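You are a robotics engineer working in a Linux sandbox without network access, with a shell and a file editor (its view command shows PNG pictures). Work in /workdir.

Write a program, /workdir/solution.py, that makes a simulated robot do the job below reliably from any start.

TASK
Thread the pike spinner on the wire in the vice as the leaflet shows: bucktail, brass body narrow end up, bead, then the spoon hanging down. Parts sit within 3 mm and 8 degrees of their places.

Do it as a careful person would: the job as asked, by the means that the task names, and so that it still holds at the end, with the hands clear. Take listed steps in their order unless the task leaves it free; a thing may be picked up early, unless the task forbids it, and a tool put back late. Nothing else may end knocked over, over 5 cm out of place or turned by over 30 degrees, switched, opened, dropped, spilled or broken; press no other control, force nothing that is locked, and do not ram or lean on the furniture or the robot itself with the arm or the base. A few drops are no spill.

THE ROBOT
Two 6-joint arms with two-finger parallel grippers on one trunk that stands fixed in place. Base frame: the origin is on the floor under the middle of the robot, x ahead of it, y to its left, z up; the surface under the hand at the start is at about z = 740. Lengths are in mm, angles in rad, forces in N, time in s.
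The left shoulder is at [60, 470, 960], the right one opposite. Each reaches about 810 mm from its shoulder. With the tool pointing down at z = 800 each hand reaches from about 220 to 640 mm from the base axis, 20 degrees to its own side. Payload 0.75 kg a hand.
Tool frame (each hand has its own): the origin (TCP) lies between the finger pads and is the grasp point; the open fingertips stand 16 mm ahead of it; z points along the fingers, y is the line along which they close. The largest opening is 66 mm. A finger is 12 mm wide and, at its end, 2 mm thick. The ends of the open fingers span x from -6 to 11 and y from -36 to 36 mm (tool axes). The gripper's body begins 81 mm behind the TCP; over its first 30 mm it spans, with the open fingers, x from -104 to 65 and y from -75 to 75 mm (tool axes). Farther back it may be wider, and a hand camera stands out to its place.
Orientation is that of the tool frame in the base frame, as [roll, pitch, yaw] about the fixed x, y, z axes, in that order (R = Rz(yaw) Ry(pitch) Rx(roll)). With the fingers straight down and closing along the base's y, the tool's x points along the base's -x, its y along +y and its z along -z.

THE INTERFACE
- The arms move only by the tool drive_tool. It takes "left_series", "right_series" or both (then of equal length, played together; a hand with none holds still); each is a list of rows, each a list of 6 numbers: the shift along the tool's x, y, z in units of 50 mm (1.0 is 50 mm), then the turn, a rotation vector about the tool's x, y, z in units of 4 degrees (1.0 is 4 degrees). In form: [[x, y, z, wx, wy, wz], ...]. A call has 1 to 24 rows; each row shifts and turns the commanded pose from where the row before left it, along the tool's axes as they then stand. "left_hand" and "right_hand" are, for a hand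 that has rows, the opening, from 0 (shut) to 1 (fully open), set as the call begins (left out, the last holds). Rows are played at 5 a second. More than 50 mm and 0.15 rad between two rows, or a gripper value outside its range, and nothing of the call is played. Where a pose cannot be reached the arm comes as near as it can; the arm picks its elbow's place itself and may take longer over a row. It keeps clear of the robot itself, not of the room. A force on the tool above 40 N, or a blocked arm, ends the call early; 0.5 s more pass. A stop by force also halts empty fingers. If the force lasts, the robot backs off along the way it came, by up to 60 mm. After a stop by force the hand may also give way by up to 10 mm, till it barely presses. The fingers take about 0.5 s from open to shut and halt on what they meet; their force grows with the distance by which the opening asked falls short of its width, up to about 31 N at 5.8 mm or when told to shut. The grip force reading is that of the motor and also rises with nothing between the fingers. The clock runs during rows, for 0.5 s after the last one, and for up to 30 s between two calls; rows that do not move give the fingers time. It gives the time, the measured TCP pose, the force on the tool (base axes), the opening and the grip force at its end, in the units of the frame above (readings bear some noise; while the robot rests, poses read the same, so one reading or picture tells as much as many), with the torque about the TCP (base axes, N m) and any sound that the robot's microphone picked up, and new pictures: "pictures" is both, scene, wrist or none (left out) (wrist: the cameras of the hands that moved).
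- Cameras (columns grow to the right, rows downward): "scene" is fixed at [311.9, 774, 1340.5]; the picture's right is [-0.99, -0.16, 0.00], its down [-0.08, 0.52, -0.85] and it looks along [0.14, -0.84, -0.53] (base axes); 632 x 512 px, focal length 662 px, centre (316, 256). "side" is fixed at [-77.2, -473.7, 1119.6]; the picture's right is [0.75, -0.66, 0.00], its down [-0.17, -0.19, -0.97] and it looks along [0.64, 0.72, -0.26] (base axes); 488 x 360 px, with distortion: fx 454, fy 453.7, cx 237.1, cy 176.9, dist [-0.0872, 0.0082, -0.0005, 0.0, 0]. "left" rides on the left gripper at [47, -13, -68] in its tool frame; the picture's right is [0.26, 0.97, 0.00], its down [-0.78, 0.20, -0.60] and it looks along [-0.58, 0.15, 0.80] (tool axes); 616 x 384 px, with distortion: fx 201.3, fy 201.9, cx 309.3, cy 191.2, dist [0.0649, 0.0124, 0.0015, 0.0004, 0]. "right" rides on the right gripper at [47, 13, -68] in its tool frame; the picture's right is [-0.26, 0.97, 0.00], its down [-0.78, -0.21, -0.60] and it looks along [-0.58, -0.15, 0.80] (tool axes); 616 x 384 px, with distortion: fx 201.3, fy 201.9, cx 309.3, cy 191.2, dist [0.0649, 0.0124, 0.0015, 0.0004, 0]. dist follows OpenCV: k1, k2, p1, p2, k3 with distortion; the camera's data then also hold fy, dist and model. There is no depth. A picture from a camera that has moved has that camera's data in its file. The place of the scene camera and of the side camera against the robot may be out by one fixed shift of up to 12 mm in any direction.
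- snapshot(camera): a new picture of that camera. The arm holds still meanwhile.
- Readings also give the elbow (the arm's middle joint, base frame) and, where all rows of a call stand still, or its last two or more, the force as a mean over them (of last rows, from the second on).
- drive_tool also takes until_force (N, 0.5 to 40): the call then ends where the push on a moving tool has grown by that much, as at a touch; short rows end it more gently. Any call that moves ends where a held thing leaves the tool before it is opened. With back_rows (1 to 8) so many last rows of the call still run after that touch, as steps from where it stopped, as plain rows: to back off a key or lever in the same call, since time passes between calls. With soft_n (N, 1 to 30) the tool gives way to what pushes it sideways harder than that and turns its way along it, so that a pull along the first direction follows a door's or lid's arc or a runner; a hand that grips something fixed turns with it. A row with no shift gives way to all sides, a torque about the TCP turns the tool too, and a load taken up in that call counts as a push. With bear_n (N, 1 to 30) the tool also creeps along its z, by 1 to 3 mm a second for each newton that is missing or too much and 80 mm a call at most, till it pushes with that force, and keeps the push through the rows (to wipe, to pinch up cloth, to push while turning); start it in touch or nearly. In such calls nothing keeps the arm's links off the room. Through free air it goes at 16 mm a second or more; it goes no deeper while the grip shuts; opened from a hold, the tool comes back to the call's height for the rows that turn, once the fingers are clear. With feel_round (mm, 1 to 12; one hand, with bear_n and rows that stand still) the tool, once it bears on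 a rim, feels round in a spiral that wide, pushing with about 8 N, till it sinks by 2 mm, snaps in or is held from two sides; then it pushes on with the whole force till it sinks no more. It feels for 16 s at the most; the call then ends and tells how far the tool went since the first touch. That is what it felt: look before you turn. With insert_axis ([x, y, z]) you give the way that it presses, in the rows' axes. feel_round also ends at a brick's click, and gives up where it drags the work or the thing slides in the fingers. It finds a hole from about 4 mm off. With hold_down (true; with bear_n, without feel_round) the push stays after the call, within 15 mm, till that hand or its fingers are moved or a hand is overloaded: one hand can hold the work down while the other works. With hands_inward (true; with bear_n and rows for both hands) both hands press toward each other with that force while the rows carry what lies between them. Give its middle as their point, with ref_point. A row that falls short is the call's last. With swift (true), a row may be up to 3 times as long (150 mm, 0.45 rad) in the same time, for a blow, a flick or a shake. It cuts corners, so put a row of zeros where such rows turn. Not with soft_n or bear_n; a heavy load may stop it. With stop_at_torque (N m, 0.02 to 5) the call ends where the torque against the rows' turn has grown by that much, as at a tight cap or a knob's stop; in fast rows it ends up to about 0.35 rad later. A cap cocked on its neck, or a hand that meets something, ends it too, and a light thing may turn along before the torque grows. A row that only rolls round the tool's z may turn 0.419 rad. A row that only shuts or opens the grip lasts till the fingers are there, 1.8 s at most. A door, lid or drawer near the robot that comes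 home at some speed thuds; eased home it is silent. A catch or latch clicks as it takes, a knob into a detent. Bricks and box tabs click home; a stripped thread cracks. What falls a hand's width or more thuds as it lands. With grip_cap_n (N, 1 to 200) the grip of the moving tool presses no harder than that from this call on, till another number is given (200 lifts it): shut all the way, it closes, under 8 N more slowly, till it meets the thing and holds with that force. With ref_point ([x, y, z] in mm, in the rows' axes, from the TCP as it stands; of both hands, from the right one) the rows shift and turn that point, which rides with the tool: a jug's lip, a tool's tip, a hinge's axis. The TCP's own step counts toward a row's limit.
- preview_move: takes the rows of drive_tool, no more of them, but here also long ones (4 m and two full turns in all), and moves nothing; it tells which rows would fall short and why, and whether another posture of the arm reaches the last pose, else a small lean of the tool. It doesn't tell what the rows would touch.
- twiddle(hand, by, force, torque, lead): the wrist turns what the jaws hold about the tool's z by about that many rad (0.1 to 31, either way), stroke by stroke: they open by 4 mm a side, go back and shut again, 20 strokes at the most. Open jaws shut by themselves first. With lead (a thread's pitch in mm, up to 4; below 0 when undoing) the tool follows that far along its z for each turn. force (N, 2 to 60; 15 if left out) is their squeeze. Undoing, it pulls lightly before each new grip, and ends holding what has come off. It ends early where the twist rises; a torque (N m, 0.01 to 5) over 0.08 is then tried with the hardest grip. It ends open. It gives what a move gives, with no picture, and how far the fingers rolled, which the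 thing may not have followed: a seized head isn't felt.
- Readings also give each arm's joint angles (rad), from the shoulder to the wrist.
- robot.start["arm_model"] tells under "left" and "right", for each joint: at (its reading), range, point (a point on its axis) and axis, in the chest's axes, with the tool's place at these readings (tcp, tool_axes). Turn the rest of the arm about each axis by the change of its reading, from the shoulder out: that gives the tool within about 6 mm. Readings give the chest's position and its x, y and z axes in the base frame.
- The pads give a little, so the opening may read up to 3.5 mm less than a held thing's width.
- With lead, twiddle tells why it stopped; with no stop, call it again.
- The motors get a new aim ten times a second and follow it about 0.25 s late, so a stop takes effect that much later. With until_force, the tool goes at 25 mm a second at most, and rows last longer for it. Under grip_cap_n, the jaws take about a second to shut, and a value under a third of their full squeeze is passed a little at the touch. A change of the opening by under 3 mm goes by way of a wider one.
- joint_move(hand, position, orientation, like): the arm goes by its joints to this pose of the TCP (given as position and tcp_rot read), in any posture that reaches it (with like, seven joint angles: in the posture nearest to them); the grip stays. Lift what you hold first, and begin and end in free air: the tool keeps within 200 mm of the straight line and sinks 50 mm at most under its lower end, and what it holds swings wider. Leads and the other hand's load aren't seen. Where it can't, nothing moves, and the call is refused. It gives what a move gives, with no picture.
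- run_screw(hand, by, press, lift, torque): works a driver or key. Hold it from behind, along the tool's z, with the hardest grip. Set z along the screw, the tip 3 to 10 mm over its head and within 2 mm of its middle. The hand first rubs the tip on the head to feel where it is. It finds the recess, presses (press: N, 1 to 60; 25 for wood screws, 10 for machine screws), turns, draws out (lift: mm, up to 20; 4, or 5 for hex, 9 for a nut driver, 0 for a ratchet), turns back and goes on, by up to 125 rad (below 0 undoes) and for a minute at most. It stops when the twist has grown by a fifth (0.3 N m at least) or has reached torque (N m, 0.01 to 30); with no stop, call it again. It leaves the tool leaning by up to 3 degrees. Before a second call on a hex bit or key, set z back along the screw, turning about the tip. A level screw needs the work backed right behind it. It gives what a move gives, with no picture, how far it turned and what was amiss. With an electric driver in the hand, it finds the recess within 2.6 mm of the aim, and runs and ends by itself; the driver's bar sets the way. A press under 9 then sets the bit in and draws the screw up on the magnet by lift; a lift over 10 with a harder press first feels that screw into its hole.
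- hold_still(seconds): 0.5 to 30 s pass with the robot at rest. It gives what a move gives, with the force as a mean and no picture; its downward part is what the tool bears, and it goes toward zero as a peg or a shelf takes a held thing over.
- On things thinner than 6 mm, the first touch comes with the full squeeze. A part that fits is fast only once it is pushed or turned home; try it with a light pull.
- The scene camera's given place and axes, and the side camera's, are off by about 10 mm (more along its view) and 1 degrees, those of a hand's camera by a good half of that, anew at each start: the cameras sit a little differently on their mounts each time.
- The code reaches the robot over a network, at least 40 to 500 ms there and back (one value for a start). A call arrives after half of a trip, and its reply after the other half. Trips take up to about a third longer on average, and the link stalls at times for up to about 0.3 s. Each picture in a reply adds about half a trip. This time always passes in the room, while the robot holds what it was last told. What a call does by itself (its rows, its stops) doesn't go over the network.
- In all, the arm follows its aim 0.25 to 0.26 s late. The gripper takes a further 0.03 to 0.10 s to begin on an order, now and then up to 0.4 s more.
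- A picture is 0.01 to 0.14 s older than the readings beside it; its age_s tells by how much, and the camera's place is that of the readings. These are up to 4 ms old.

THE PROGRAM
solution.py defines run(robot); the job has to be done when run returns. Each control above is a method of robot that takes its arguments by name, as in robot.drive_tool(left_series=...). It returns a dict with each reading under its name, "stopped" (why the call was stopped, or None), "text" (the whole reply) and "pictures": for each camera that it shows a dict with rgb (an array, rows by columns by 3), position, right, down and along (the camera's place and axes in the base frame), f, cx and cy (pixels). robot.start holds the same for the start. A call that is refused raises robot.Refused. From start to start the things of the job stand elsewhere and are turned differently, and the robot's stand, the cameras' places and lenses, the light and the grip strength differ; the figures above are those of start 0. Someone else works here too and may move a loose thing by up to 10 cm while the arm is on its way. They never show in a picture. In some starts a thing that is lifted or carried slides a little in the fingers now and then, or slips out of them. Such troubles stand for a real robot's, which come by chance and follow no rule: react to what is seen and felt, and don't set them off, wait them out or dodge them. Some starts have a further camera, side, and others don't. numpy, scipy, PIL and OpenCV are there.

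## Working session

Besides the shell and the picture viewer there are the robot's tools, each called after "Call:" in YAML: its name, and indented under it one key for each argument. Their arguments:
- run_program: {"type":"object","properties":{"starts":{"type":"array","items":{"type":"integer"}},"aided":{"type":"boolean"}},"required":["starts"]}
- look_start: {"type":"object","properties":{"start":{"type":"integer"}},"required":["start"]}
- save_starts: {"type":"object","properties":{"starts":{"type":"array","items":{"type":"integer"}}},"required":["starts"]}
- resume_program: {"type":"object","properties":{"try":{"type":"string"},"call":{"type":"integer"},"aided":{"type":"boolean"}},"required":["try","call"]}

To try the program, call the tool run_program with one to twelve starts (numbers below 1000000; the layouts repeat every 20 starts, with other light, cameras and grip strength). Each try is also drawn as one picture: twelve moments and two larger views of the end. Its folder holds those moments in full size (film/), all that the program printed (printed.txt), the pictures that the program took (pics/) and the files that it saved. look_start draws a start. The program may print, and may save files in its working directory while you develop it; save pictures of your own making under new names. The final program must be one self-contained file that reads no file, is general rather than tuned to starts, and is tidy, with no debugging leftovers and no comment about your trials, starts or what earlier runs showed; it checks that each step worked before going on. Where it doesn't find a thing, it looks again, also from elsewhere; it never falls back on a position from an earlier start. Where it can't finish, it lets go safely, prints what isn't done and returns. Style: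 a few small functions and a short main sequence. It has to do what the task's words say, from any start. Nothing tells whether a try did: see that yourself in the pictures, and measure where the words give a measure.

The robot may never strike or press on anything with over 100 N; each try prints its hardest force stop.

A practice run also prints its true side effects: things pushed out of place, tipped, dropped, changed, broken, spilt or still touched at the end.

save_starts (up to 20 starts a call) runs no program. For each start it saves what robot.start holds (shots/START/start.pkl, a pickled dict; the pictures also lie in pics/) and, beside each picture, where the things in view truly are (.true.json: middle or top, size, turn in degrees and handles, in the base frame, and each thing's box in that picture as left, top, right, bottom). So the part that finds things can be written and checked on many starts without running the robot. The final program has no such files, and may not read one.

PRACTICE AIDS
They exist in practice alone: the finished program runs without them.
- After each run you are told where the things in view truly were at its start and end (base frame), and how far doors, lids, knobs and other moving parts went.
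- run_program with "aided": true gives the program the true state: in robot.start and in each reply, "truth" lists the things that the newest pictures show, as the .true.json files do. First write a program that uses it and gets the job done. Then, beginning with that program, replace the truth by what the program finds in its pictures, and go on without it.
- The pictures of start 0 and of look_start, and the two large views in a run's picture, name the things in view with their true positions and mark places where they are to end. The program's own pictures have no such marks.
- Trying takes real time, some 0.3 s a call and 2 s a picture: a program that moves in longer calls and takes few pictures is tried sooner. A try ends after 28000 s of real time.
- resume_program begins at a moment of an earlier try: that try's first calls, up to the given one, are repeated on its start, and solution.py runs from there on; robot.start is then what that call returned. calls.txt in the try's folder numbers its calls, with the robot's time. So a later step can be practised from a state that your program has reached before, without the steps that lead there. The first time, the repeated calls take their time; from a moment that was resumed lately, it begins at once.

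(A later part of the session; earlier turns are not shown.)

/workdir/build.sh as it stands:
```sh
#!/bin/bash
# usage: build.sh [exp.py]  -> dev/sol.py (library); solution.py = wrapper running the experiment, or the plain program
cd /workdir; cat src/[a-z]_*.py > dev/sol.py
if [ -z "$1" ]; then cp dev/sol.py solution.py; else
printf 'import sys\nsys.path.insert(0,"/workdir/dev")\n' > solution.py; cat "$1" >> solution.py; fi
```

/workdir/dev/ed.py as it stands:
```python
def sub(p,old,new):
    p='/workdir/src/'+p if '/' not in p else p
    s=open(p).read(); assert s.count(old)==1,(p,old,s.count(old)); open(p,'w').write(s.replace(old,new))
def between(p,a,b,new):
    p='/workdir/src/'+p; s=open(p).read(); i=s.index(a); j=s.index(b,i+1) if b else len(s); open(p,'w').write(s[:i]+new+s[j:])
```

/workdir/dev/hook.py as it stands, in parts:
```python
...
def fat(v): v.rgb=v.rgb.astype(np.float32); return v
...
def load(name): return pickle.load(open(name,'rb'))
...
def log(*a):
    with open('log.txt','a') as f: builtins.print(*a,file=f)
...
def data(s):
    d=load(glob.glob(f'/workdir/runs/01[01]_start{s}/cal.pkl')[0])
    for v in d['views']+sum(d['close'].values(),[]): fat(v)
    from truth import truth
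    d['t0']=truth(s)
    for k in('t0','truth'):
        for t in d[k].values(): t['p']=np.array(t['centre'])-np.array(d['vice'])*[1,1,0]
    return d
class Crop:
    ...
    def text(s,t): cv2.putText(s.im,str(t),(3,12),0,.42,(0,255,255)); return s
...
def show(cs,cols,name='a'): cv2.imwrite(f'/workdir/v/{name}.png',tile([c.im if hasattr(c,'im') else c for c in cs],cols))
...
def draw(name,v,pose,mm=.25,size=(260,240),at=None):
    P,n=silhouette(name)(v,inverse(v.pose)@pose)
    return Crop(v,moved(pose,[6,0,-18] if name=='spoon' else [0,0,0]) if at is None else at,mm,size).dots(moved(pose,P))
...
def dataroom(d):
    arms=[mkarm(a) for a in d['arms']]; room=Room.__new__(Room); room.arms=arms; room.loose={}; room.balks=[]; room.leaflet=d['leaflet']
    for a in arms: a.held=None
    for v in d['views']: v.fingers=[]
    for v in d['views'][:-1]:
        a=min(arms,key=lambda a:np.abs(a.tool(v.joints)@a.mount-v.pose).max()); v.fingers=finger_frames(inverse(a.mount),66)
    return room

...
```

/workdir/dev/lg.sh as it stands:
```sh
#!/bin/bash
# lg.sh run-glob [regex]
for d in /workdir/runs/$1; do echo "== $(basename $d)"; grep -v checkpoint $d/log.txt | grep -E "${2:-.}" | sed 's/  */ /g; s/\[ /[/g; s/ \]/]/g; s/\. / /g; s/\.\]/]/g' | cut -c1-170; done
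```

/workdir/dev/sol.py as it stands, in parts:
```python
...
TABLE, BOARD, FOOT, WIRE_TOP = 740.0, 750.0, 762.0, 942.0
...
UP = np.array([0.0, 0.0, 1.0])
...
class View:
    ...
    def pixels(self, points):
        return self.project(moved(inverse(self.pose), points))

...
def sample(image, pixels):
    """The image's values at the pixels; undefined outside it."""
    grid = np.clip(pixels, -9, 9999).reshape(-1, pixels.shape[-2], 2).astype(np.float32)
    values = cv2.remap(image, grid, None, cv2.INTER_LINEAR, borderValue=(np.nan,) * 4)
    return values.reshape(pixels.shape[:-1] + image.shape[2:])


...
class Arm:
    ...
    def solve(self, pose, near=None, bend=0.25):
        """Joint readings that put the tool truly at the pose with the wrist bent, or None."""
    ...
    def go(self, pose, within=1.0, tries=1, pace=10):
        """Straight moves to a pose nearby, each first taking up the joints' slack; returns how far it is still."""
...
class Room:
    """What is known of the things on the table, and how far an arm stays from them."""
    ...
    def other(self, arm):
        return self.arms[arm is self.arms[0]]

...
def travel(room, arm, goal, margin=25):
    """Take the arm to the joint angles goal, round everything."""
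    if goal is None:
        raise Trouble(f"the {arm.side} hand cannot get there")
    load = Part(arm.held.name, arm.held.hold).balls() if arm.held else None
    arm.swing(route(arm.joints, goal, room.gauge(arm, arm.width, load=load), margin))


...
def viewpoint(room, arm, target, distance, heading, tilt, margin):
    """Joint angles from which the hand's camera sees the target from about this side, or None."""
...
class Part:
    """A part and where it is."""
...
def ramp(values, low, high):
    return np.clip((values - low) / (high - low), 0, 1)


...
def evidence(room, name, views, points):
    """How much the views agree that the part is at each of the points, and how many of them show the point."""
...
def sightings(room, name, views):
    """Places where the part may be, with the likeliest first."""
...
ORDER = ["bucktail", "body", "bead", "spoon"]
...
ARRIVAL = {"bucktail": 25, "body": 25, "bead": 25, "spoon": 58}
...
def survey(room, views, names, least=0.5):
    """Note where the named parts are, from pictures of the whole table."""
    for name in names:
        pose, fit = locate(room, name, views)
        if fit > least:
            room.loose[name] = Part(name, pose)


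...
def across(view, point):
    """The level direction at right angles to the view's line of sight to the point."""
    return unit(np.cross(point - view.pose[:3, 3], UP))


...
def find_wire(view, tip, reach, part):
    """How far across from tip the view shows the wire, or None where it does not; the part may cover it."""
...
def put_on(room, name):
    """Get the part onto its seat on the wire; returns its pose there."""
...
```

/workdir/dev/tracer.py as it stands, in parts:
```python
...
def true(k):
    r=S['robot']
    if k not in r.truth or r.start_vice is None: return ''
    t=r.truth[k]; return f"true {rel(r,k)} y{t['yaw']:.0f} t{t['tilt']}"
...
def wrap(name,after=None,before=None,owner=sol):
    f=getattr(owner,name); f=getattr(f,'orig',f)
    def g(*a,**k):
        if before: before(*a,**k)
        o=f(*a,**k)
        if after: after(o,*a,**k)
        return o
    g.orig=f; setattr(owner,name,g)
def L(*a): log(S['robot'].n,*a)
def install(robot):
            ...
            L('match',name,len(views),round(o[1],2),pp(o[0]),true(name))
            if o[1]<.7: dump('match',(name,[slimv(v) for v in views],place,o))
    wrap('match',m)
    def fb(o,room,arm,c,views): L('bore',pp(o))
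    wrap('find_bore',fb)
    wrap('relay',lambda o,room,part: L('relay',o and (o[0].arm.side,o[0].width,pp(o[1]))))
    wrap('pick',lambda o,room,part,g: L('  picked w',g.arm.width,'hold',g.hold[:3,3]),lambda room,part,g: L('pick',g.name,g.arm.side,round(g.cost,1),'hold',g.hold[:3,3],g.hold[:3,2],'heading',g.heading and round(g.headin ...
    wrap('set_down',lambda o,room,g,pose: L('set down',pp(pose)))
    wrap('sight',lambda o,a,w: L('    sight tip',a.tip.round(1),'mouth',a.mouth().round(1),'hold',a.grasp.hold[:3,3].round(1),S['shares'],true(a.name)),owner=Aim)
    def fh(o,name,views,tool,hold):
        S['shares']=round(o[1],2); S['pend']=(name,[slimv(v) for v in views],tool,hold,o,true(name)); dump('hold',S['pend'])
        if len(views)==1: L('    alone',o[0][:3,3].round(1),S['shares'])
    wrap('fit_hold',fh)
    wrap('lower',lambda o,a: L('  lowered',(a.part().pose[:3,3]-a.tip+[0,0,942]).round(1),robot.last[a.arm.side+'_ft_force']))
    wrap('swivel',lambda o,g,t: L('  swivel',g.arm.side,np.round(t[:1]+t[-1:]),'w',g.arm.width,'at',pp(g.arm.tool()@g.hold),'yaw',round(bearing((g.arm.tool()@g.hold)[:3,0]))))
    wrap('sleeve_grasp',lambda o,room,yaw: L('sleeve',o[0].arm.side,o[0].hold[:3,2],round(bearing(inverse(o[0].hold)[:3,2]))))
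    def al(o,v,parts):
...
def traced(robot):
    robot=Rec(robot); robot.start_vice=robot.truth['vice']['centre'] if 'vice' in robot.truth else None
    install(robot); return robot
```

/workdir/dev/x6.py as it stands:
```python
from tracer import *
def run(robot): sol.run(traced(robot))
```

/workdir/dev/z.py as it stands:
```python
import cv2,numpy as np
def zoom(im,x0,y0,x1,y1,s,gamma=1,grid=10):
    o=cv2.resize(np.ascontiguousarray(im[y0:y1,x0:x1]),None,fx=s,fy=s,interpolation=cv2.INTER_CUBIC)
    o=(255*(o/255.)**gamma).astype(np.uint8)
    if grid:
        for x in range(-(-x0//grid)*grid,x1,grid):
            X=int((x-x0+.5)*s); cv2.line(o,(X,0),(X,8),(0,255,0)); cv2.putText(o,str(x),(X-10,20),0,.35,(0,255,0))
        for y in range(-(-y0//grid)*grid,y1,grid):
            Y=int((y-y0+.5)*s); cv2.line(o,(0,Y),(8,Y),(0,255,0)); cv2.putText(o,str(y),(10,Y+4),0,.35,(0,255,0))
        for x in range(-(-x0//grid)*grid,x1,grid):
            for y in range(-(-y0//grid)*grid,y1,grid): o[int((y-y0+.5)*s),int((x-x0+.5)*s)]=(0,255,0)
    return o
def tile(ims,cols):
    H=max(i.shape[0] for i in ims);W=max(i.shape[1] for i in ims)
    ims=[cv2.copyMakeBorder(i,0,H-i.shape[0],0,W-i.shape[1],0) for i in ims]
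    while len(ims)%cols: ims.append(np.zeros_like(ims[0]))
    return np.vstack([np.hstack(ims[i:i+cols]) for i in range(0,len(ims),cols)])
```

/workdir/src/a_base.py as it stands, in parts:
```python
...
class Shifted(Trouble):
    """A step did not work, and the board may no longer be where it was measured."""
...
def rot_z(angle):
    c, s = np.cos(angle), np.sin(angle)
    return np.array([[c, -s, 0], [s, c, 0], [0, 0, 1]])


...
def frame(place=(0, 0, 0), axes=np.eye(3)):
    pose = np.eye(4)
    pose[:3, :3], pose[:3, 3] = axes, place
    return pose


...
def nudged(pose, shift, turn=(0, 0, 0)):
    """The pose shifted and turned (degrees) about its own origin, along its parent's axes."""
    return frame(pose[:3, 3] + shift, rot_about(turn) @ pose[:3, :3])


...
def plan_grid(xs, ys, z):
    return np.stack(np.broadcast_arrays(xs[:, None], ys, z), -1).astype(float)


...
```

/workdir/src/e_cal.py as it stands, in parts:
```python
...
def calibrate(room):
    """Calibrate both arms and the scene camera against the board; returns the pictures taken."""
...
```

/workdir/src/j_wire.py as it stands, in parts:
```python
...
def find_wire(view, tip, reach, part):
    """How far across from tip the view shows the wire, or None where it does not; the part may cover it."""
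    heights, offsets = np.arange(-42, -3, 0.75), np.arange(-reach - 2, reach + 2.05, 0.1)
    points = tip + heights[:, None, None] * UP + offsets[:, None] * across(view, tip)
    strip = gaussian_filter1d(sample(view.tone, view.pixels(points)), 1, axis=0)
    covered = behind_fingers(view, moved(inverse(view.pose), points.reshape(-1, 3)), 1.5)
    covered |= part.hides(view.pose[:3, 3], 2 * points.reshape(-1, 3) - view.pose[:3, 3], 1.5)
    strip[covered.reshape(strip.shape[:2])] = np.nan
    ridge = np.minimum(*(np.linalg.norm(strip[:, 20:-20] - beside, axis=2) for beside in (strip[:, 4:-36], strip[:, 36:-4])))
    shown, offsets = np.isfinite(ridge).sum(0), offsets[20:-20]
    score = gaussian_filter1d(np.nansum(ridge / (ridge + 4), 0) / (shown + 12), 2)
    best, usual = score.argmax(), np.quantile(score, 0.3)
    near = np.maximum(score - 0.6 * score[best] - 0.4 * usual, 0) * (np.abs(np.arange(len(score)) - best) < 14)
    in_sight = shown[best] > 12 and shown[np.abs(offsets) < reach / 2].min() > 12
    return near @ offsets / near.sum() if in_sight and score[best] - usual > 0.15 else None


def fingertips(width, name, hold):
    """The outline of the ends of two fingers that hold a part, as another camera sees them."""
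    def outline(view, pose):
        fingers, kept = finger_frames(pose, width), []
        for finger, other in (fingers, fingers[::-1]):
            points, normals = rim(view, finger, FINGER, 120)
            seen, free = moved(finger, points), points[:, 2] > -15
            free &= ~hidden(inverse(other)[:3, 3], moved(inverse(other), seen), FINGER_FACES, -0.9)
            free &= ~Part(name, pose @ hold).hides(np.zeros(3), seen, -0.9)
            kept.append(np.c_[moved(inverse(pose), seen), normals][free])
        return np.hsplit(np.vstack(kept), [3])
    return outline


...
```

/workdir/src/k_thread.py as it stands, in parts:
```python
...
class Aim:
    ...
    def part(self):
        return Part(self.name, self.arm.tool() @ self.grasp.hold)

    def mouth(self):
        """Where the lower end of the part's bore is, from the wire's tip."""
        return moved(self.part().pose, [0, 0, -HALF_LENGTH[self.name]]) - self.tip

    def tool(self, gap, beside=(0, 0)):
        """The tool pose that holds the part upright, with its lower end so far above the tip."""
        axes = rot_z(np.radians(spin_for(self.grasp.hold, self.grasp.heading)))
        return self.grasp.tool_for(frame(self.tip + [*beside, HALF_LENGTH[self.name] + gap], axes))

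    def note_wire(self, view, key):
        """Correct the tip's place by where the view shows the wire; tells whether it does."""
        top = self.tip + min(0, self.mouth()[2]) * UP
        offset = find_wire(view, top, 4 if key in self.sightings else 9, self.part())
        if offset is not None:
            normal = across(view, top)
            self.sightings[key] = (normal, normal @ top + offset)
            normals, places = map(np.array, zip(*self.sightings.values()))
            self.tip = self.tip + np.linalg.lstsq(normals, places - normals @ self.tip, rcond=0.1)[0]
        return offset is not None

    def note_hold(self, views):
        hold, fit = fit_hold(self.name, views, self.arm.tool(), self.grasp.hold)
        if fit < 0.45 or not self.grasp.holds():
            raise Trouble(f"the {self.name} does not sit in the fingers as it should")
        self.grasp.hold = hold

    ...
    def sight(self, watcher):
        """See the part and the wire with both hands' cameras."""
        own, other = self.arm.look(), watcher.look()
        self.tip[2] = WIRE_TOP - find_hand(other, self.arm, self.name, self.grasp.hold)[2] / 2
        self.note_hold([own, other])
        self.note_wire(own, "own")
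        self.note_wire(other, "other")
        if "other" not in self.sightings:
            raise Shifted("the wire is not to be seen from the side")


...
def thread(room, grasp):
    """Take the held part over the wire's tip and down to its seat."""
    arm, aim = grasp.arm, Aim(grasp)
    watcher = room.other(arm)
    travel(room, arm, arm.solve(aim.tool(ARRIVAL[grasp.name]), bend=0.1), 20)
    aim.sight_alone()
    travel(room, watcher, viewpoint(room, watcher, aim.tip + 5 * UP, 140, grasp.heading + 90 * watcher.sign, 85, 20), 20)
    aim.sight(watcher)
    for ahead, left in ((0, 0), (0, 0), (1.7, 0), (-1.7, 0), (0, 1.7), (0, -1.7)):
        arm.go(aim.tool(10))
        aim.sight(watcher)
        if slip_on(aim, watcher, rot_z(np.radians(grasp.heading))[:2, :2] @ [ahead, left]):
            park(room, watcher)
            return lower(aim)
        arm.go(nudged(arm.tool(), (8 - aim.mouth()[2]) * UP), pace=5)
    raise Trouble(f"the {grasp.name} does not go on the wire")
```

```bash
cd /workdir/dev && python3 - <<'EOF'
from ed import *
between('j_wire.py','    best, usual = score.argmax()','def fingertips','''    score, best = score - np.quantile(score, 0.3), score.argmax()
    away = np.abs(offsets - offsets[best])
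    near = np.maximum(score - 0.6 * score[best], 0) * (away < 1.4)
    in_sight = shown[best] > 12 and shown[np.abs(offsets) < reach / 2].min() > 12
    beyond_doubt = score[best] > 0.15 and score[away > 2].max() < 0.7 * score[best]
    return near @ offsets / near.sum() if in_sight and beyond_doubt else None


''')
sub('j_wire.py','or None where it does not; the part may cover it','or None where the part covers it or other lines rival it')
sub('k_thread.py','''        if "other" not in self.sightings:
            raise Shifted("the wire is not to be seen from the side")
''','''

def watch(room, aim):
    """Bring the other hand to a side from which its camera sees the wire; returns that arm."""
    watcher = room.other(aim.arm)
    for turn in (90, 72, 108):
        heading = aim.grasp.heading + turn * watcher.sign
        travel(room, watcher, viewpoint(room, watcher, aim.tip + 5 * UP, 140, heading, 85, 20), 20)
        aim.sight(watcher)
        if "other" in aim.sightings:
            return watcher
    raise Shifted("the wire is not to be seen from the side")
''')
sub('k_thread.py','''    watcher = room.other(arm)
    travel(room, arm, arm.solve(aim.tool(ARRIVAL''','''    travel(room, arm, arm.solve(aim.tool(ARRIVAL''')
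sub('k_thread.py','''    travel(room, watcher, viewpoint(room, watcher, aim.tip + 5 * UP, 140, grasp.heading + 90 * watcher.sign, 85, 20), 20)
    aim.sight(watcher)
    for ahead''','''    watcher = watch(room, aim)
    for ahead''')
EOF
cat > x9.py <<'EOF'
from tracer import *
def run(robot):
    robot=traced(robot)
    def wiggle(aim,tag):
        arm=aim.arm; tool=arm.tool(); out=[]
        for h in (90,270,0,180):
            way=rot_z(np.radians(aim.grasp.heading+h))[:,0]
            arm.go(nudged(tool,7*way),pace=3); out.append(f'{(arm.tool()-tool)[:3,3]@way:5.1f} f{np.dot(arm.force,way):5.1f}')
            if h in(270,180): arm.go(tool,pace=3)
        robot.snapshot(camera='scene'); L(tag,aim.name,*out,true('vice'),true(aim.name))
    wrap('lower',lambda o,a: L('  lowered'),before=lambda aim: wiggle(aim,'ON'))
    wrap('watch',before=lambda room,aim: wiggle(aim,'FREE'))
    room=Room(robot); survey(room,calibrate(room),ORDER)
    for name in ORDER: put_on(room,name)
EOF
cd .. && ./build.sh dev/x9.py && cat src/k_thread.py | sed -n 40,125p
```

```text
        """See the part and the wire with the holding hand's camera, stepping aside if the part covers the wire."""
        for step in (0, 32, -32, 20, -20):
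            self.arm.go(nudged(self.tool(16 - abs(step) / 2.5), step * (self.tool(16) @ self.grasp.hold)[:3, 1]))
            view = self.arm.look()
            if step == 0:
                self.note_hold([view])
            seen = self.note_wire(view, "own")
            self.arm.go(self.tool(16))
            if seen:
                return
        raise Shifted("the wire is not to be seen")

    def sight(self, watcher):
        """See the part and the wire with both hands' cameras."""
        own, other = self.arm.look(), watcher.look()
        self.tip[2] = WIRE_TOP - find_hand(other, self.arm, self.name, self.grasp.hold)[2] / 2
        self.note_hold([own, other])
        self.note_wire(own, "own")
        self.note_wire(other, "other")


def watch(room, aim):
    """Bring the other hand to a side from which its camera sees the wire; returns that arm."""
    watcher = room.other(aim.arm)
    for turn in (90, 72, 108):
        heading = aim.grasp.heading + turn * watcher.sign
        travel(room, watcher, viewpoint(room, watcher, aim.tip + 5 * UP, 140, heading, 85, 20), 20)
        aim.sight(watcher)
        if "other" in aim.sightings:
            return watcher
    raise Shifted("the wire is not to be seen from the side")


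def slip_on(aim, watcher, beside):
    """Try to bring the part down over the wire's tip; tells whether the wire is then in its bore."""
    arm = aim.arm
    for _ in range(3):
        arm.go(aim.tool(8, beside))
        if np.linalg.norm(arm.go(aim.tool(3.5, beside), pace=3)[:2]) < 1:
            break
    for gap in (-7, -16):
        if arm.go(aim.tool(gap, beside), pace=2.5)[2] < (-5 if gap < -10 else -6):
            return False
    aim.sight(watcher)
    return aim.mouth()[2] < -10 and np.linalg.norm(aim.mouth()[:2]) < 3


def lower(aim):
    """Slide the part down the wire till just above its seat, giving way to where the wire guides it."""
    bottom = SEAT[aim.name] + 2 - HALF_LENGTH[aim.name] - WIRE_TOP
    for gap in np.linspace(aim.mouth()[2], bottom, int((aim.mouth()[2] - bottom) / 18) + 2)[1:]:
        aim.tip[:2] += 0.4 * aim.mouth()[:2]
        if aim.arm.go(aim.tool(gap), pace=4)[2] < -9 and gap > bottom + 5:
            raise Trouble(f"the {aim.name} sticks on the wire")


def lift_off(grasp):
    """Take a part that is held on or next to the wire up clear of it."""
    x, y, z = (grasp.arm.tool() @ grasp.hold)[:3, 3]
    if np.hypot(x, y) < 25 and z > SEAT[grasp.name] - 10:
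        for _ in np.arange(z, WIRE_TOP + HALF_LENGTH[grasp.name] + ARRIVAL[grasp.name] - 8, 15):
            grasp.arm.go(nudged(grasp.arm.tool(), 15 * UP), pace=5)


def thread(room, grasp):
    """Take the held part over the wire's tip and down to its seat."""
    arm, aim = grasp.arm, Aim(grasp)
    travel(room, arm, arm.solve(aim.tool(ARRIVAL[grasp.name]), bend=0.1), 20)
    aim.sight_alone()
    watcher = watch(room, aim)
    for ahead, left in ((0, 0), (0, 0), (1.7, 0), (-1.7, 0), (0, 1.7), (0, -1.7)):
        arm.go(aim.tool(10))
        aim.sight(watcher)
        if slip_on(aim, watcher, rot_z(np.radians(grasp.heading))[:2, :2] @ [ahead, left]):
            park(room, watcher)
            return lower(aim)
        arm.go(nudged(arm.tool(), (8 - aim.mouth()[2]) * UP), pace=5)
    raise Trouble(f"the {grasp.name} does not go on the wire")
```

Call:
run_program:
  starts: [44,47]
  aided: true

```text
start 44: the program ran to its end; ended at 686 s after 346 calls; force stops 0; side effects: none; picture: runs/040_start44/film.png
truly, at the start (base frame, mm): yellow bucktail middle [532.0, 301.0, 760.0], turned 135.0 degrees; brass spinner body middle [621.0, 72.0, 764.0], turned 39.0 degrees; red bead middle [457.0, -153.0, 757.0], turned 59.0 degrees; spinner spoon middle [447.0, 88.0, 758.0], turned -71.0 degrees; spinner vice middle [520.0, 50.0, 846.0], turned -90.0 degrees; spinner board middle [520.0, 50.0, 779.0], turned -90.0 degrees; pike spinner leaflet middle [765.0, 32.0, 873.0], turned -95.0 degrees
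truly, at the end (base frame, mm): yellow bucktail middle [519.0, 50.0, 832.0], turned 66.0 degrees; brass spinner body middle [520.0, 50.0, 866.0], turned 24.0 degrees; red bead middle [520.0, 50.0, 887.0], turned 74.0 degrees; spinner spoon middle [520.0, 46.0, 880.0], turned -88.0 degrees; spinner vice middle [520.0, 50.0, 846.0], turned -90.0 degrees; spinner board middle [520.0, 50.0, 779.0], turned -90.0 degrees; pike spinner leaflet middle [765.0, 32.0, 873.0], turned -95.0 degrees

start 47: the program ran to its end; ended at 749 s after 407 calls; force stops 0; side effects: none; picture: runs/040_start47/film.png
truly, at the start (base frame, mm): yellow bucktail middle [496.0, 305.0, 770.0], turned -56.0 degrees; brass spinner body middle [536.0, -30.0, 764.0], turned 12.0 degrees; red bead middle [437.0, 274.0, 757.0], turned 16.0 degrees; spinner spoon middle [453.0, -113.0, 744.0], turned -148.0 degrees; spinner vice middle [520.0, 150.0, 846.0], turned -90.0 degrees; spinner board middle [520.0, 150.0, 779.0], turned -90.0 degrees
truly, at the end (base frame, mm): yellow bucktail middle [520.0, 152.0, 832.0], turned -85.0 degrees; brass spinner body middle [520.0, 152.0, 866.0], turned -121.0 degrees; red bead middle [520.0, 152.0, 887.0], turned -72.0 degrees; spinner spoon middle [518.0, 147.0, 880.0], turned -114.0 degrees; spinner vice middle [520.0, 151.0, 846.0], turned -90.0 degrees; spinner board middle [520.0, 150.0, 779.0], turned -90.0 degrees; pike spinner leaflet middle [768.0, 122.0, 873.0], turned -92.0 degrees
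```

```bash
cd /workdir; dev/lg.sh '040_*' 'ON|FREE|PRINT|pick |seat'
```

```text
== 040_start44
51 pick bucktail left -0.2 hold [-0.71 0 2.2] [-0.56 0 -0.83] heading -43
76 FREE bucktail 6.6 f -0.5 7.1 f -0.4 6.4 f -8.9 7.6 f -8.6 true [0 0 846] y-90 t0 true [0 1 977] y66 t1
98 ON bucktail 0.9 f -1.9 1.8 f -2.4 5.9 f -9.2 6.2 f -9.3 true [0 0 846] y-90 t0 true [-1 0 946] y66 t1
118 seat bucktail 2 0.89 [-0.2 0.4 831.9] [-122 1 124] yaw 2 true [-1 0 832] y66 t0 vice true [0 0 846] y-90 t0
129 pick body left 0.3 hold [0.05 0 5.54] [-0.79 0 -0.62] heading -83
153 FREE body 6.6 f -6.8 6.5 f -6.0 6.1 f -5.8 7.2 f -5.6 true [0 0 846] y-90 t0 true [-1 2 968] y24 t3
175 ON body 3.3 f -7.6 3.5 f -8.7 4.8 f -6.5 5.6 f -6.4 true [0 0 846] y-90 t0 true [-1 1 938] y25 t1
191 seat body 2 0.92 [0.4 0.4 866.1] [-30 1 17] yaw -14 true [-1 1 866] y24 t0 vice true [0 1 846] y-90 t0
200 pick bead right -0.2 hold [3.96 0 10] [-0.85 0 -0.53] heading 78
224 FREE bead 6.8 f -6.7 7.4 f -6.9 6.8 f -7.1 7.3 f -8.0 true [0 1 846] y-90 t0 true [-1 -1 966] y75 t1
246 ON bead 2.4 f -7.3 3.0 f -7.6 6.4 f -8.9 5.8 f -7.9 true [0 0 846] y-90 t0 true [0 0 932] y75 t2
261 seat bead 2 0.91 [0.1 -0.1 887.1] [-1 0 -1] yaw -1 true [0 0 887] y76 t0 vice true [0 0 846] y-90 t0
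270 pick spoon left -0.5 hold [4.41 -0 10.05] [-1 0 -0.03] heading -43
301 FREE spoon 6.9 f -0.8 6.2 f -0.4 7.5 f -5.7 6.6 f -6.1 true [0 0 846] y-90 t0 true [5 -3 944] y-30 t0
323 ON spoon 0.5 f -2.4 0.9 f -2.2 7.2 f -7.7 6.0 f -6.3 true [0 0 846] y-90 t0 true [6 -3 911] y-30 t1
346 seat spoon 2 0.92 [0.1 -0.1 901.2] [-90 8 2] yaw -88 true [0 -4 880] y-88 t6 vice true [0 0 846] y-90 t0
== 040_start47
51 pick bucktail left 0.0 hold [-1.97 -0 6.29] [-0.85 0 -0.53] heading -85
79 FREE bucktail 7.4 f -5.2 5.4 f -5.7 6.1 f -2.9 6.7 f -3.1 true [0 0 846] y-90 t0 true [-1 0 973] y-85 t2
101 ON bucktail 4.5 f -6.9 3.8 f -7.2 4.6 f -4.6 3.4 f -4.8 true [0 0 846] y-90 t0 true [0 1 944] y-85 t0
121 seat bucktail 2 0.84 [0.3 0.5 832] [-103 1 98] yaw -5 true [0 1 832] y-85 t0 vice true [0 0 846] y-90 t0
130 pick body right 0.1 hold [0.85 0 4.76] [-0.59 0 -0.81] heading None
160 pick body left -0.0 hold [0.05 -0 5.54] [-0.79 0 -0.62] heading -85
189 FREE body 6.3 f -6.1 6.3 f -6.7 6.5 f -3.1 7.1 f -3.4 true [0 0 846] y-90 t0 true [0 3 967] y-120 t1
215 ON body 4.5 f -7.9 4.0 f -7.7 4.3 f -3.9 3.9 f -4.5 true [0 0 846] y-90 t0 true [1 1 938] y-120 t2
233 seat body 2 0.71 [-0 -0 865.9] [-138 2 140] yaw 3 true [0 1 866] y-120 t0 vice true [0 0 846] y-90 t0
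244 pick bead left 0.2 hold [4.26 0 11] [-0.79 0 -0.62] heading -75
268 FREE bead 6.3 f -4.4 7.2 f -5.4 6.5 f -3.6 5.8 f -3.4 true [0 0 846] y-90 t0 true [-1 2 963] y-71 t1
320 ON bead 2.4 f -5.6 5.0 f -5.9 4.4 f -5.0 5.2 f -4.9 true [0 1 846] y-90 t0 true [-1 2 934] y-71 t0
335 seat bead 2 0.94 [-0.2 -0 887.1] [28 1 -31] yaw -3 true [-1 1 887] y-72 t0 vice true [0 1 846] y-90 t0
344 pick spoon right 1.1 hold [4.87 -0 10.36] [-0.97 0 -0.24] heading 73
371 FREE spoon 5.7 f -4.9 7.4 f -3.5 6.7 f -7.0 7.6 f -2.4 true [0 1 846] y-90 t0 true [-6 -8 945] y-118 t3
393 ON spoon 1.7 f -5.2 1.7 f -4.7 6.8 f -7.6 5.7 f-10.0 true [0 1 846] y-90 t0 true [-3 -6 912] y-117 t2
407 seat spoon 2 0.85 [0.4 0.1 901.3] [-104 9 -5] yaw -109 true [-2 -3 880] y-114 t8 vice true [0 1 846] y-90 t0
```

```bash
cd /workdir/dev && python3 - <<'EOF'
from ed import *
between('k_thread.py','    def note_wire','    def note_hold','''    def note_wire(self, view, key, reach):
        """Correct the tip's place by where the view shows the wire; tells whether that bears out what was known."""
        top = self.tip + min(0, self.mouth()[2]) * UP
        offset = find_wire(view, top, reach, self.part())
        if offset is None:
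            return False
        normal = across(view, top)
        self.sightings[key] = (normal, normal @ top + offset)
        normals, places = map(np.array, zip(*self.sightings.values()))
        self.tip = self.tip + np.linalg.lstsq(normals, places - normals @ self.tip, rcond=0.1)[0]
        return abs(offset) < 4

''')
sub('k_thread.py','seen = self.note_wire(view, "own")','seen = self.note_wire(view, "own", 9)')
sub('k_thread.py','''    def sight(self, watcher):
        """See the part and the wire with both hands' cameras."""''','''    def sight(self, watcher, reach=4):
        """See the part and the wire with both hands' cameras; tells whether the watcher saw the wire as expected."""''')
sub('k_thread.py','''        self.note_wire(own, "own")
        self.note_wire(other, "other")
''','''        self.note_wire(own, "own", 4)
        return self.note_wire(other, "other", reach)
''')
sub('k_thread.py','''        aim.sight(watcher)
        if "other" in aim.sightings:
''','''        if aim.sight(watcher, 9):
''')
sub('k_thread.py','(90, 72, 108)','(90, 72, 108, 81)')
sub('/workdir/dev/tracer.py',"lambda o,a,w: L('    sight tip'","lambda o,a,w,r=4: L('    sight' if o else '    SIGHT','tip'")
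EOF
cd .. && ./build.sh dev/x6.py && cd dev && ls ../runs/039_start44/d_match* | tr '\n' ' ' && cat > t41.py <<'EOF'
from hook import *
cs=[]
for f in ('039_start44/d_match_336','039_start44/d_match_380','039_start44/d_match_527','039_start35/d_match_575'):
    name,V,place,o=load('/workdir/runs/'+f+'.pkl')
    for v in V: fat(v); cs.append(draw(name,v,o[0],.4,(300,260)).text(f[4:]+' %.2f'%o[1]))
show(cs,6)
EOF
rm -f ../v/a.png; python3 t41.py
```

```text
../runs/039_start44/d_match_1022.pkl ../runs/039_start44/d_match_1066.pkl ../runs/039_start44/d_match_1110.pkl ../runs/039_start44/d_match_1154.pkl ../runs/039_start44/d_match_1169.pkl ../runs/039_start44/d_match_1213.pkl ../runs/039_start44/d_match_1258.pkl ../runs/039_start44/d_match_1302.pkl ../runs/039_start44/d_match_1324.pkl ../runs/039_start44/d_match_1368.pkl ../runs/039_start44/d_match_1412.pkl ../runs/039_start44/d_match_1456.pkl ../runs/039_start44/d_match_1470.pkl ../runs/039_start44/d_match_1514.pkl ../runs/039_start44/d_match_1558.pkl ../runs/039_start44/d_match_1602.pkl ../runs/039_start44/d_match_1620.pkl ../runs/039_start44/d_match_1664.pkl ../runs/039_start44/d_match_1708.pkl ../runs/039_start44/d_match_1752.pkl ../runs/039_start44/d_match_1766.pkl ../runs/039_start44/d_match_1810.pkl ../runs/039_start44/d_match_1854.pkl ../runs/039_start44/d_match_1898.pkl ../runs/039_start44/d_match_1942.pkl ../runs/039_start44/d_match_1956.pkl ../runs/039_start44/d_match_2000.pkl ../runs/039_start44/d_match_2045.pkl ../runs/039_start44/d_match_336.pkl ../runs/039_start44/d_match_380.pkl ../runs/039_start44/d_match_424.pkl ../runs/039_start44/d_match_438.pkl ../runs/039_start44/d_match_482.pkl ../runs/039_start44/d_match_527.pkl ../runs/039_start44/d_match_571.pkl ../runs/039_start44/d_match_615.pkl ../runs/039_start44/d_match_629.pkl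 ../runs/039_start44/d_match_673.pkl ../runs/039_start44/d_match_718.pkl ../runs/039_start44/d_match_762.pkl ../runs/039_start44/d_match_784.pkl ../runs/039_start44/d_match_828.pkl ../runs/039_start44/d_match_872.pkl ../runs/039_start44/d_match_916.pkl ../runs/039_start44/d_match_960.pkl ../runs/039_start44/d_match_978.pkl 
```

View /workdir/v/a.png

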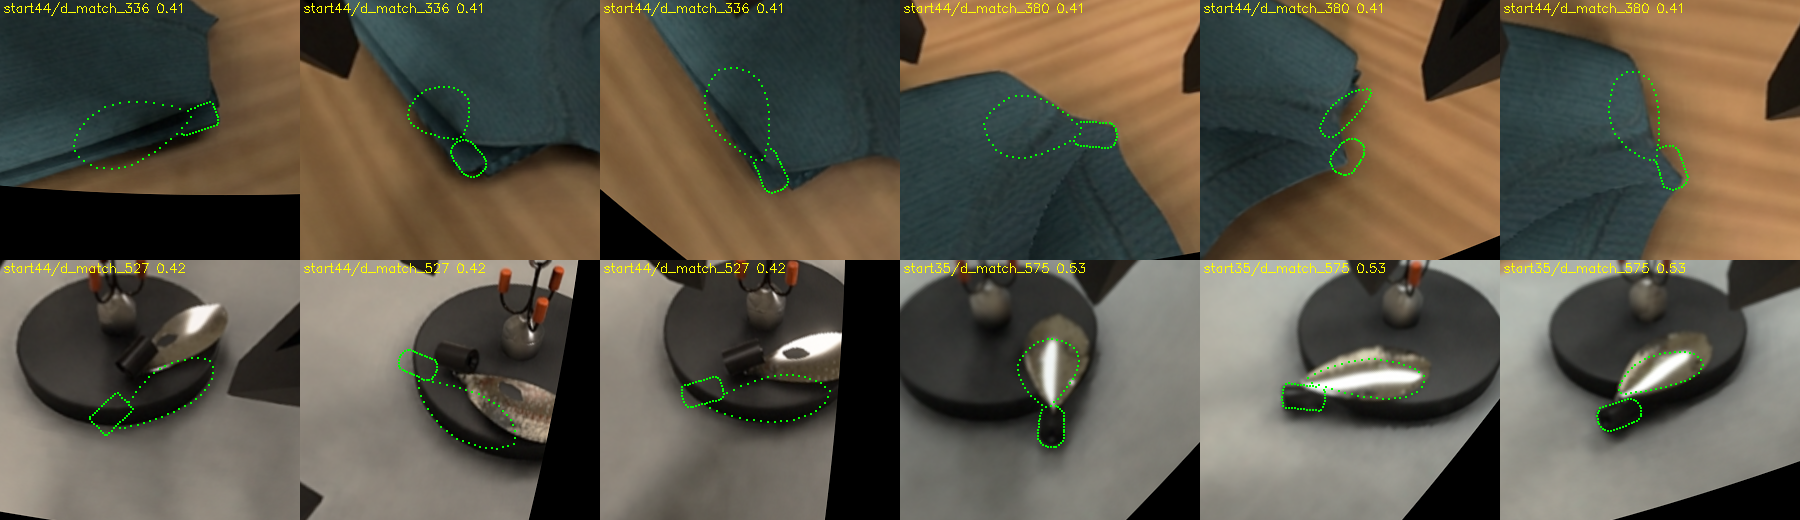

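```bash
cd /workdir && dev/lg.sh '039_start45' '.' | sed -n '/seat bead/,$p' | head -24; dev/lg.sh '039_start63' '.' | sed -n '/seat bucktail/,/seat bead/p' | cut -c1-150; dev/lg.sh '039_start43' '.' | sed -n '/seat bead/,$p' | head -24; dev/lg.sh '040_start47' '.' | sed -n '/pick bead/,/seat bead/p'
```

```text
224 seat bead 2 0.95 [0.3 0.1 887] [125 1 -133] yaw -7 true [0 0 887] y-121 t0 vice true [0 0 846] y-90 t0
234 match spoon 3 0.67 [-166 -4.6 747.5] [-118 61 157] true [-153 12 744] y27 t62
234 pick spoon left 0.9 hold [5.73 0 13.05] [-1 0 -0.03] heading -49
241 PRINT Trying again: the left hand cannot get there.
255 match spoon 3 0.92 [-165.8 -3.9 747.2] [-125 62 166] true [-153 12 744] y27 t62
255 pick spoon right 1.4 hold [3.8 0 13.04] [-0.72 0 -0.69] heading 73
267 PRINT Trying again: the right hand cannot get there.
281 match spoon 3 0.84 [-164.9 -4.7 747.2] [-124 62 167] true [-152 13 744] y29 t62
281 pick spoon left 2.1 hold [5 -0 10.21] [-0.99 0 -0.14] heading -69
295 picked w 7.9 hold [4.79 -0.71 10.62]
300 alone [5 0 10.1] 0.67
308 sight tip [-0.2 1.3 942.5] mouth [2.2 0.4 15.8] hold [5.2 -0.5 10.4] 0.66 true [1 9 943] y104 t2
311 sight tip [-0.2 1.4 942.7] mouth [-0.2 0.6 8.9] hold [5.5 0.1 9.4] 0.77 true [-2 7 936] y103 t2
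317 sight tip [-0.2 1.4 942.7] mouth [0.1 0.2 -16.3] hold [5.6 0.5 9.4] 0.58 true [-2 7 911] y104 t0
321 lowered [-0.3 0.1 904.6] [-0.4, 0.9, 1.6]
331 swivel left [108 175] w 7.9 at [0.4 1.5 905] [70 0 106] yaw 175
345 seat spoon 2 0.85 [0.5 0.2 901] [171 8 0] yaw 171 true [-4 1 880] y172 t8 vice true [0 0 846] y-90 t0
345 sleeve right [-0.64 0 -0.77] 180
348 align 0.57 [0.2 -0.6 0.4]
353 align 0.56 [0.3 -0.1 0.4]
371 swivel right [171 270] w 8.4 at [0.3 1.3 901.4] [-84 0 -6] yaw -90
383 seat spoon 2 0.85 [0.4 0.6 901.3] [-91 8 3] yaw -88 true [0 -4 880] y-88 t7 vice true [0 1 846] y-90 t0
383 PRINT The spinner is threaded.
104 seat bucktail 2 0.83 [-0.4 0.5 831.8] [-42 0 46] yaw 5 true [-1 0 832] y115 t0 vice true [0 0 846] y-90 t0
115 match body 3 0.14 [-98.3 -104.5 757.2] [3 95 2] true [-47 -189 764] y-5 t0
115 pick body right 0.2 hold [-0.73 -0 9.25] [-0.9 0 -0.44] heading 92
118 PRINT Trying again: the body is not where it was.
129 match body 3 0.81 [-45.7 -189.2 763.4] [-119 0 119] true [-47 -189 764] y-5 t0
129 pick body right -0.3 hold [1.47 -0 6.68] [-0.56 0 -0.83] heading 42
142 picked w 0.0 hold [1.64 0.85 6.86]
143 STOP stopped in row 1 (right hand): the held thing left the tool; the commanded pose is now the measured one
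143 PRINT Trying again: the right hand stopped: stopped in row 1 (right hand): the held thing left the tool; the commanded pose is now the measured on
154 seat body 2 0.08 [0.3 0.1 865.6] [155 1 -154] yaw 1 true [-50 -204 764] y5 t0 vice true [0 0 846] y-90 t0
190 survey bead [91 205 757] spoon [-132 -27 748] body [-50 -204 763]
199 match body 3 0.88 [-48.8 -203.3 764] [-106 0 106] true [-50 -204 764] y5 t0
199 pick body right -0.3 hold [1.47 -0 6.68] [-0.56 0 -0.83] heading 42
211 picked w 0.1 hold [0.9 0.09 6.8]
212 STOP stopped in row 1 (right hand): the held thing left the tool; the commanded pose is now the measured one
212 PRINT Trying again: the right hand stopped: stopped in row 1 (right hand): the held thing left the tool; the commanded pose is now the measured on
223 seat body 2 0.19 [0.1 0.4 865.8] [-124 1 128] yaw 4 true [-77 -235 747] y-68 t93 vice true [0 0 846] y-90 t0
258 survey bead [91 205 757] spoon [-132 -26 748] body [-78 -235 747]
267 match body 3 0.95 [-77.4 -235.1 747.6] [-155 91 4] true [-77 -235 747] y-68 t93
267 pick body right 0.5 hold [-0.9 0 11.86] [-1 0 -0.03] heading 42
280 picked w 13.0 hold [-0.53 -0.33 11.65]
285 alone [-2.4 0.1 12] 0.79
290 sight tip [-0.7 -0.4 941.5] mouth [-1.2 -0.9 13] hold [-1.9 0.1 11.2] 0.88 true [-1 0 967] y-178 t1
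293 sight tip [-0.5 -0.2 941.3] mouth [0.7 -0.4 9] hold [-2.1 0 11.5] 0.85 true [0 0 964] y-178 t3
299 sight tip [0.3 0.6 942] mouth [-0.3 -0.2 -17.3] hold [-2.6 0.1 12.2] 0.8 true [0 0 937] y-177 t3
305 lowered [0 -0 867.9] [-3.5, -4.1, 3.9]
317 seat body 2 0.87 [0.3 0.4 866] [-151 2 144] yaw -8 true [0 1 866] y-176 t0 vice true [0 0 846] y-90 t0
326 match bead 3 0.98 [91.5 204.7 758.7] [-101 0 101] true [91 205 757] y-137 t0
326 bore [91.5 204.7 758.7] [0 0 180]
326 pick bead left -0.4 hold [3.78 -0 10] [-0.64 0 -0.77] heading -49
341 picked w 14.5 hold [5.27 -0.66 10.45]
345 alone [4.7 -0.1 9.2] 0.94
350 sight tip [-0.9 0.3 942.2] mouth [1.9 -1.1 16.5] hold [4.5 0 9.6] 0.96 true [2 -1 964] y-123 t4
353 sight tip [-1 0.4 942.2] mouth [-1.1 0.6 10.2] hold [4.7 -0.1 9.2] 0.97 true [-1 0 958] y-122 t4
363 sight tip [0.1 0.1 942] mouth [-0.5 0.4 -17.6] hold [4.5 0.2 10] 0.74 true [0 0 930] y-122 t4
368 lowered [0.5 0.7 888] [2.0, -1.8, 2.2]
380 seat bead 2 0.96 [-0.2 0.3 887.2] [53 1 -53] yaw 1 true [0 0 887] y-122 t0 vice true [0 0 846] y-90 t0
237 seat bead 2 0.91 [0.3 0.1 887.2] [10 0 -10] yaw -1 true [1 0 887] y-121 t0 vice true [1 0 846] y-90 t0
248 match spoon 3 0.36 [-238.5 327.7 747.5] [92 61 -134] true [-142 -8 744] y147 t63
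248 pick spoon left -0.3 hold [3.76 -0 11.15] [-0.64 0 -0.77] heading -49
255 PRINT Trying again: the spoon is not where it was.
270 match spoon 3 0.38 [-55 425.9 747.3] [-174 60 130] true [-142 -8 744] y147 t63
305 survey spoon [-133 -27 748]
314 match spoon 3 0.9 [-132.7 -25.7 747.7] [-68 64 -161] true [-142 -8 744] y147 t63
314 pick spoon right 0.2 hold [5.44 0 12.05] [-1 0 -0.03] heading 42
329 picked w 8.2 hold [4.57 -0.02 12.27]
333 alone [3.6 0.6 13.8] 0.41
333 PRINT Trying again: the spoon does not sit in the fingers as it should.
344 set down [-64.3 -87.8 757.2] [-68 64 -161]
356 match spoon 3 0.85 [-66.7 -86.6 757.8] [-70 63 -161] true [-76 -68 754] y146 t63
356 pick spoon right -0.1 hold [4.2 -0 10.92] [-0.79 0 -0.62] heading 72
372 picked w 8.6 hold [5.04 -1.06 11.64]
376 alone [4.2 0.4 11.8] 0.62
384 sight tip [0.6 0.8 942.7] mouth [-1.8 -1.7 17.5] hold [4.7 0 10.9] 0.79 true [-1 -8 945] y-88 t2
387 sight tip [0.5 0.2 943.2] mouth [-0.2 -0.7 9.7] hold [4.9 0.1 10.3] 0.81 true [1 -7 938] y-87 t0
393 sight tip [0.5 0.1 943.2] mouth [-1.1 -0.2 -18.1] hold [4.9 0.1 10.3] 0.56 true [0 -7 910] y-86 t1
397 lowered [-0.2 -0 903.3] [0.1, 0.0, 1.9]
398 swivel right [-87 -90] w 8.5 at [0.3 -0.7 904.6] [-152 0 62] yaw -90
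410 seat spoon 2 0.88 [0.2 0.5 901.1] [-99 8 10] yaw -89 true [1 -4 880] y-89 t8 vice true [0 0 846] y-90 t0
410 PRINT The spinner is threaded.
244 pick bead left 0.2 hold [4.26 0 11] [-0.79 0 -0.62] heading -75
256 picked w 14.5 hold [4.17 0.6 11.17]
260 alone [4 0.2 11] 0.93
268 FREE bead 6.3 f -4.4 7.2 f -5.4 6.5 f -3.6 5.8 f -3.4 true [0 0 846] y-90 t0 true [-1 2 963] y-71 t1
272 sight tip [1.9 1 944] mouth [-0.4 0.4 15.2] hold [4.9 0.1 9.6] 0.94 true [-1 1 964] y-71 t1
275 sight tip [1.9 1 944.2] mouth [0.1 0.6 9.8] hold [5.3 0.1 9] 0.92 true [0 0 958] y-71 t1
281 sight tip [1.7 1.5 944.5] mouth [1.6 -3.3 -18.2] hold [3.3 0.3 12.3] 0.63 true [0 0 931] y-71 t1
285 sight tip [1.9 0.8 944] mouth [-0.9 3.1 11.5] hold [4.7 0.1 9.8] 0.89 true [-1 4 960] y-71 t1
291 sight tip [1.6 1.4 944.2] mouth [1.2 -3.8 -17.8] hold [2.9 0.3 13] 0.65 true [-1 1 931] y-71 t1
295 sight tip [1.9 0.2 944] mouth [-1.5 4.5 12] hold [4.7 0.1 9.7] 0.94 true [-2 5 961] y-71 t1
301 sight tip [1.8 1.4 944.2] mouth [1.9 -3.6 -17.6] hold [3.5 0.3 11.9] 0.65 true [0 0 931] y-71 t1
305 sight tip [2.1 0.6 944] mouth [-3 2.4 11.9] hold [4.9 0.1 9.5] 0.95 true [-3 3 961] y-71 t1
311 sight tip [1.4 1.8 944.2] mouth [-0.5 2.3 -15.7] hold [6.1 0 7.9] 0.82 true [-1 1 933] y-71 t1
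320 ON bead 2.4 f -5.6 5.0 f -5.9 4.4 f -5.0 5.2 f -4.9 true [0 1 846] y-90 t0 true [-1 2 934] y-71 t0
323 lowered
335 seat bead 2 0.94 [-0.2 -0 887.1] [28 1 -31] yaw -3 true [-1 1 887] y-72 t0 vice true [0 1 846] y-90 t0
```

```bash
cd /workdir/dev && cat par.sh; cat > t42.py <<'EOF'
from hook import *
import sys
old=sol.likeness
def new(view,name):
    board = sample(view.rgb, view.pixels(plan_grid(np.arange(-100, 101, 5), np.arange(-200, 201, 5), BOARD))).reshape(-1, 3)
    board = board[board.max(1) > 45]
    white = np.median(board, axis=0) if len(board) > 150 else np.full(3, np.median(view.light))
    red, green, blue = np.moveaxis(np.log((view.rgb + 8) / (white + 8)), -1, 0)
    new.last=(red,red-green,green-blue)
    return old(view,name)*ramp(red-green,-.3,-.15)
for s in map(int,sys.argv[1:]):
    d=data(s); room=dataroom(d); t=d['t0']['spoon']['p']; views=d['views']
    for k in ORDER[:3]: room.loose[k]=Part(k,frame(d['t0'][k]['p']))
    out=[]
    for f in (old,new):
        sol.likeness=f; P=sightings(room,'spoon',views); out.append([('T' if np.linalg.norm((p-t)[:2])<32 else str(p[:2].round().astype(int))) for p in P])
    T=[p for p in P if np.linalg.norm((p-t)[:2])<32]; c=[]
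    for v in views:
        if T and evidence(room,'spoon',[v],T[0][None,None])[0].all():
            new(v,'spoon'); c.append(sample(new.last[1].astype(np.float32),v.pixels(T[0][None,None]))[0,0])
    print(s,*out[0],'|',*out[1],np.round(c,2))
EOF
time bash par.sh t42.py
```

```text
export OMP_NUM_THREADS=1 OPENBLAS_NUM_THREADS=1; (python3 $1 0 1 2 3 4 5 6 7 8 9 > /tmp/a.txt 2>&1 &  python3 $1 10 11 12 13 14 15 16 17 18 19 > /tmp/b.txt 2>&1; wait); cat /tmp/a.txt /tmp/b.txt
0 T [ 58 424] [ 84 437] | T [  0 428] [-60 424] [0.04 0.02 0.05 0.04 0.02 0.01 0.04 0.07 0.03]
1 T [ 85 437] [ 58 424] | T [-15 427] [-53 423] [0.07 0.07 0.1  0.07 0.07 0.07 0.09 0.04]
2 T [ 83 437] [-73 432] | T [ 49 425] [ 80 436] [0.19 0.15 0.06 0.13 0.11 0.07]
3 [-301  191] T [ 84 437] | [-301  191] T [ 45 424] [0.07 0.   0.15 0.06 0.11 0.27]
4 T [-290 -230] [-255 -249] | T [ 42 425] [-58 425] [0.04 0.03 0.01 0.02 0.   0.02 0.02 0.06]
5 T [ 83 437] [-319 -117] | T [-10 428] [-35 424] [0.07 0.09 0.13 0.07 0.19]
6 T [ 55 422] [ 83 437] | T [-10 426] [-38 421] [0.06 0.07 0.09 0.12 0.06 0.04 0.06 0.07]
7 T [-261   63] [-255   40] | T [-26 425] [ 45 424] [0.22 0.1  0.13 0.1  0.   0.08 0.12 0.24]
8 T [ 90 437] | T [-27 424] [ -2 428] [0.05 0.04 0.01 0.01 0.05 0.04 0.07 0.05 0.13]
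9 T [ 78 437] [-75 438] | T [ 78 438] [ 47 426] [0.02 0.01 0.03 0.02 0.09 0.09 0.05]
10 T [-302  167] | T [-82 438] [-65 437] [0.1  0.13 0.08 0.07 0.08 0.06 0.06 0.08 0.05 0.04]
11 [ 57 424] T [-95 437] | [-61 426] [ 82 437] T [0.08 0.08 0.07 0.09 0.08]
12 T [-282  229] [-82 438] | T [-282  229] [ 41 426] [0.08 0.02 0.05 0.05 0.07 0.01 0.05]
13 T [-239 -141] [-287 -153] | T [-16 425] [-44 420] [0.07 0.11 0.17]
14 T [ 83 436] [ 58 422] | T [-12 427] [-40 422] [0.   0.05 0.06 0.1  0.06 0.11 0.09]
15 T [ 83 436] | T [ 44 424] [-12 426] [ 0.03  0.04  0.03  0.02  0.04 -0.02  0.04 -0.11  0.02  0.  ]
16 T T [ 85 437] | T [-26 424] [ -1 428] [0.05 0.03 0.05 0.06 0.05]
17 T [ 85 437] [-57 420] | T [-14 427] [ 45 424] [0.04 0.09 0.05 0.07]
18 T [ 85 437] [-91 437] | T [-14 428] [-42 423] [0.07 0.07 0.07 0.06 0.03 0.03 0.06 0.01]
19 T [ 55 423] [ 82 437] | T [-11 428] [ 81 437] [0.04 0.12 0.07 0.12 0.09 0.18]
real	0m13.931s
user	0m21.747s
sys	0m1.445s
```

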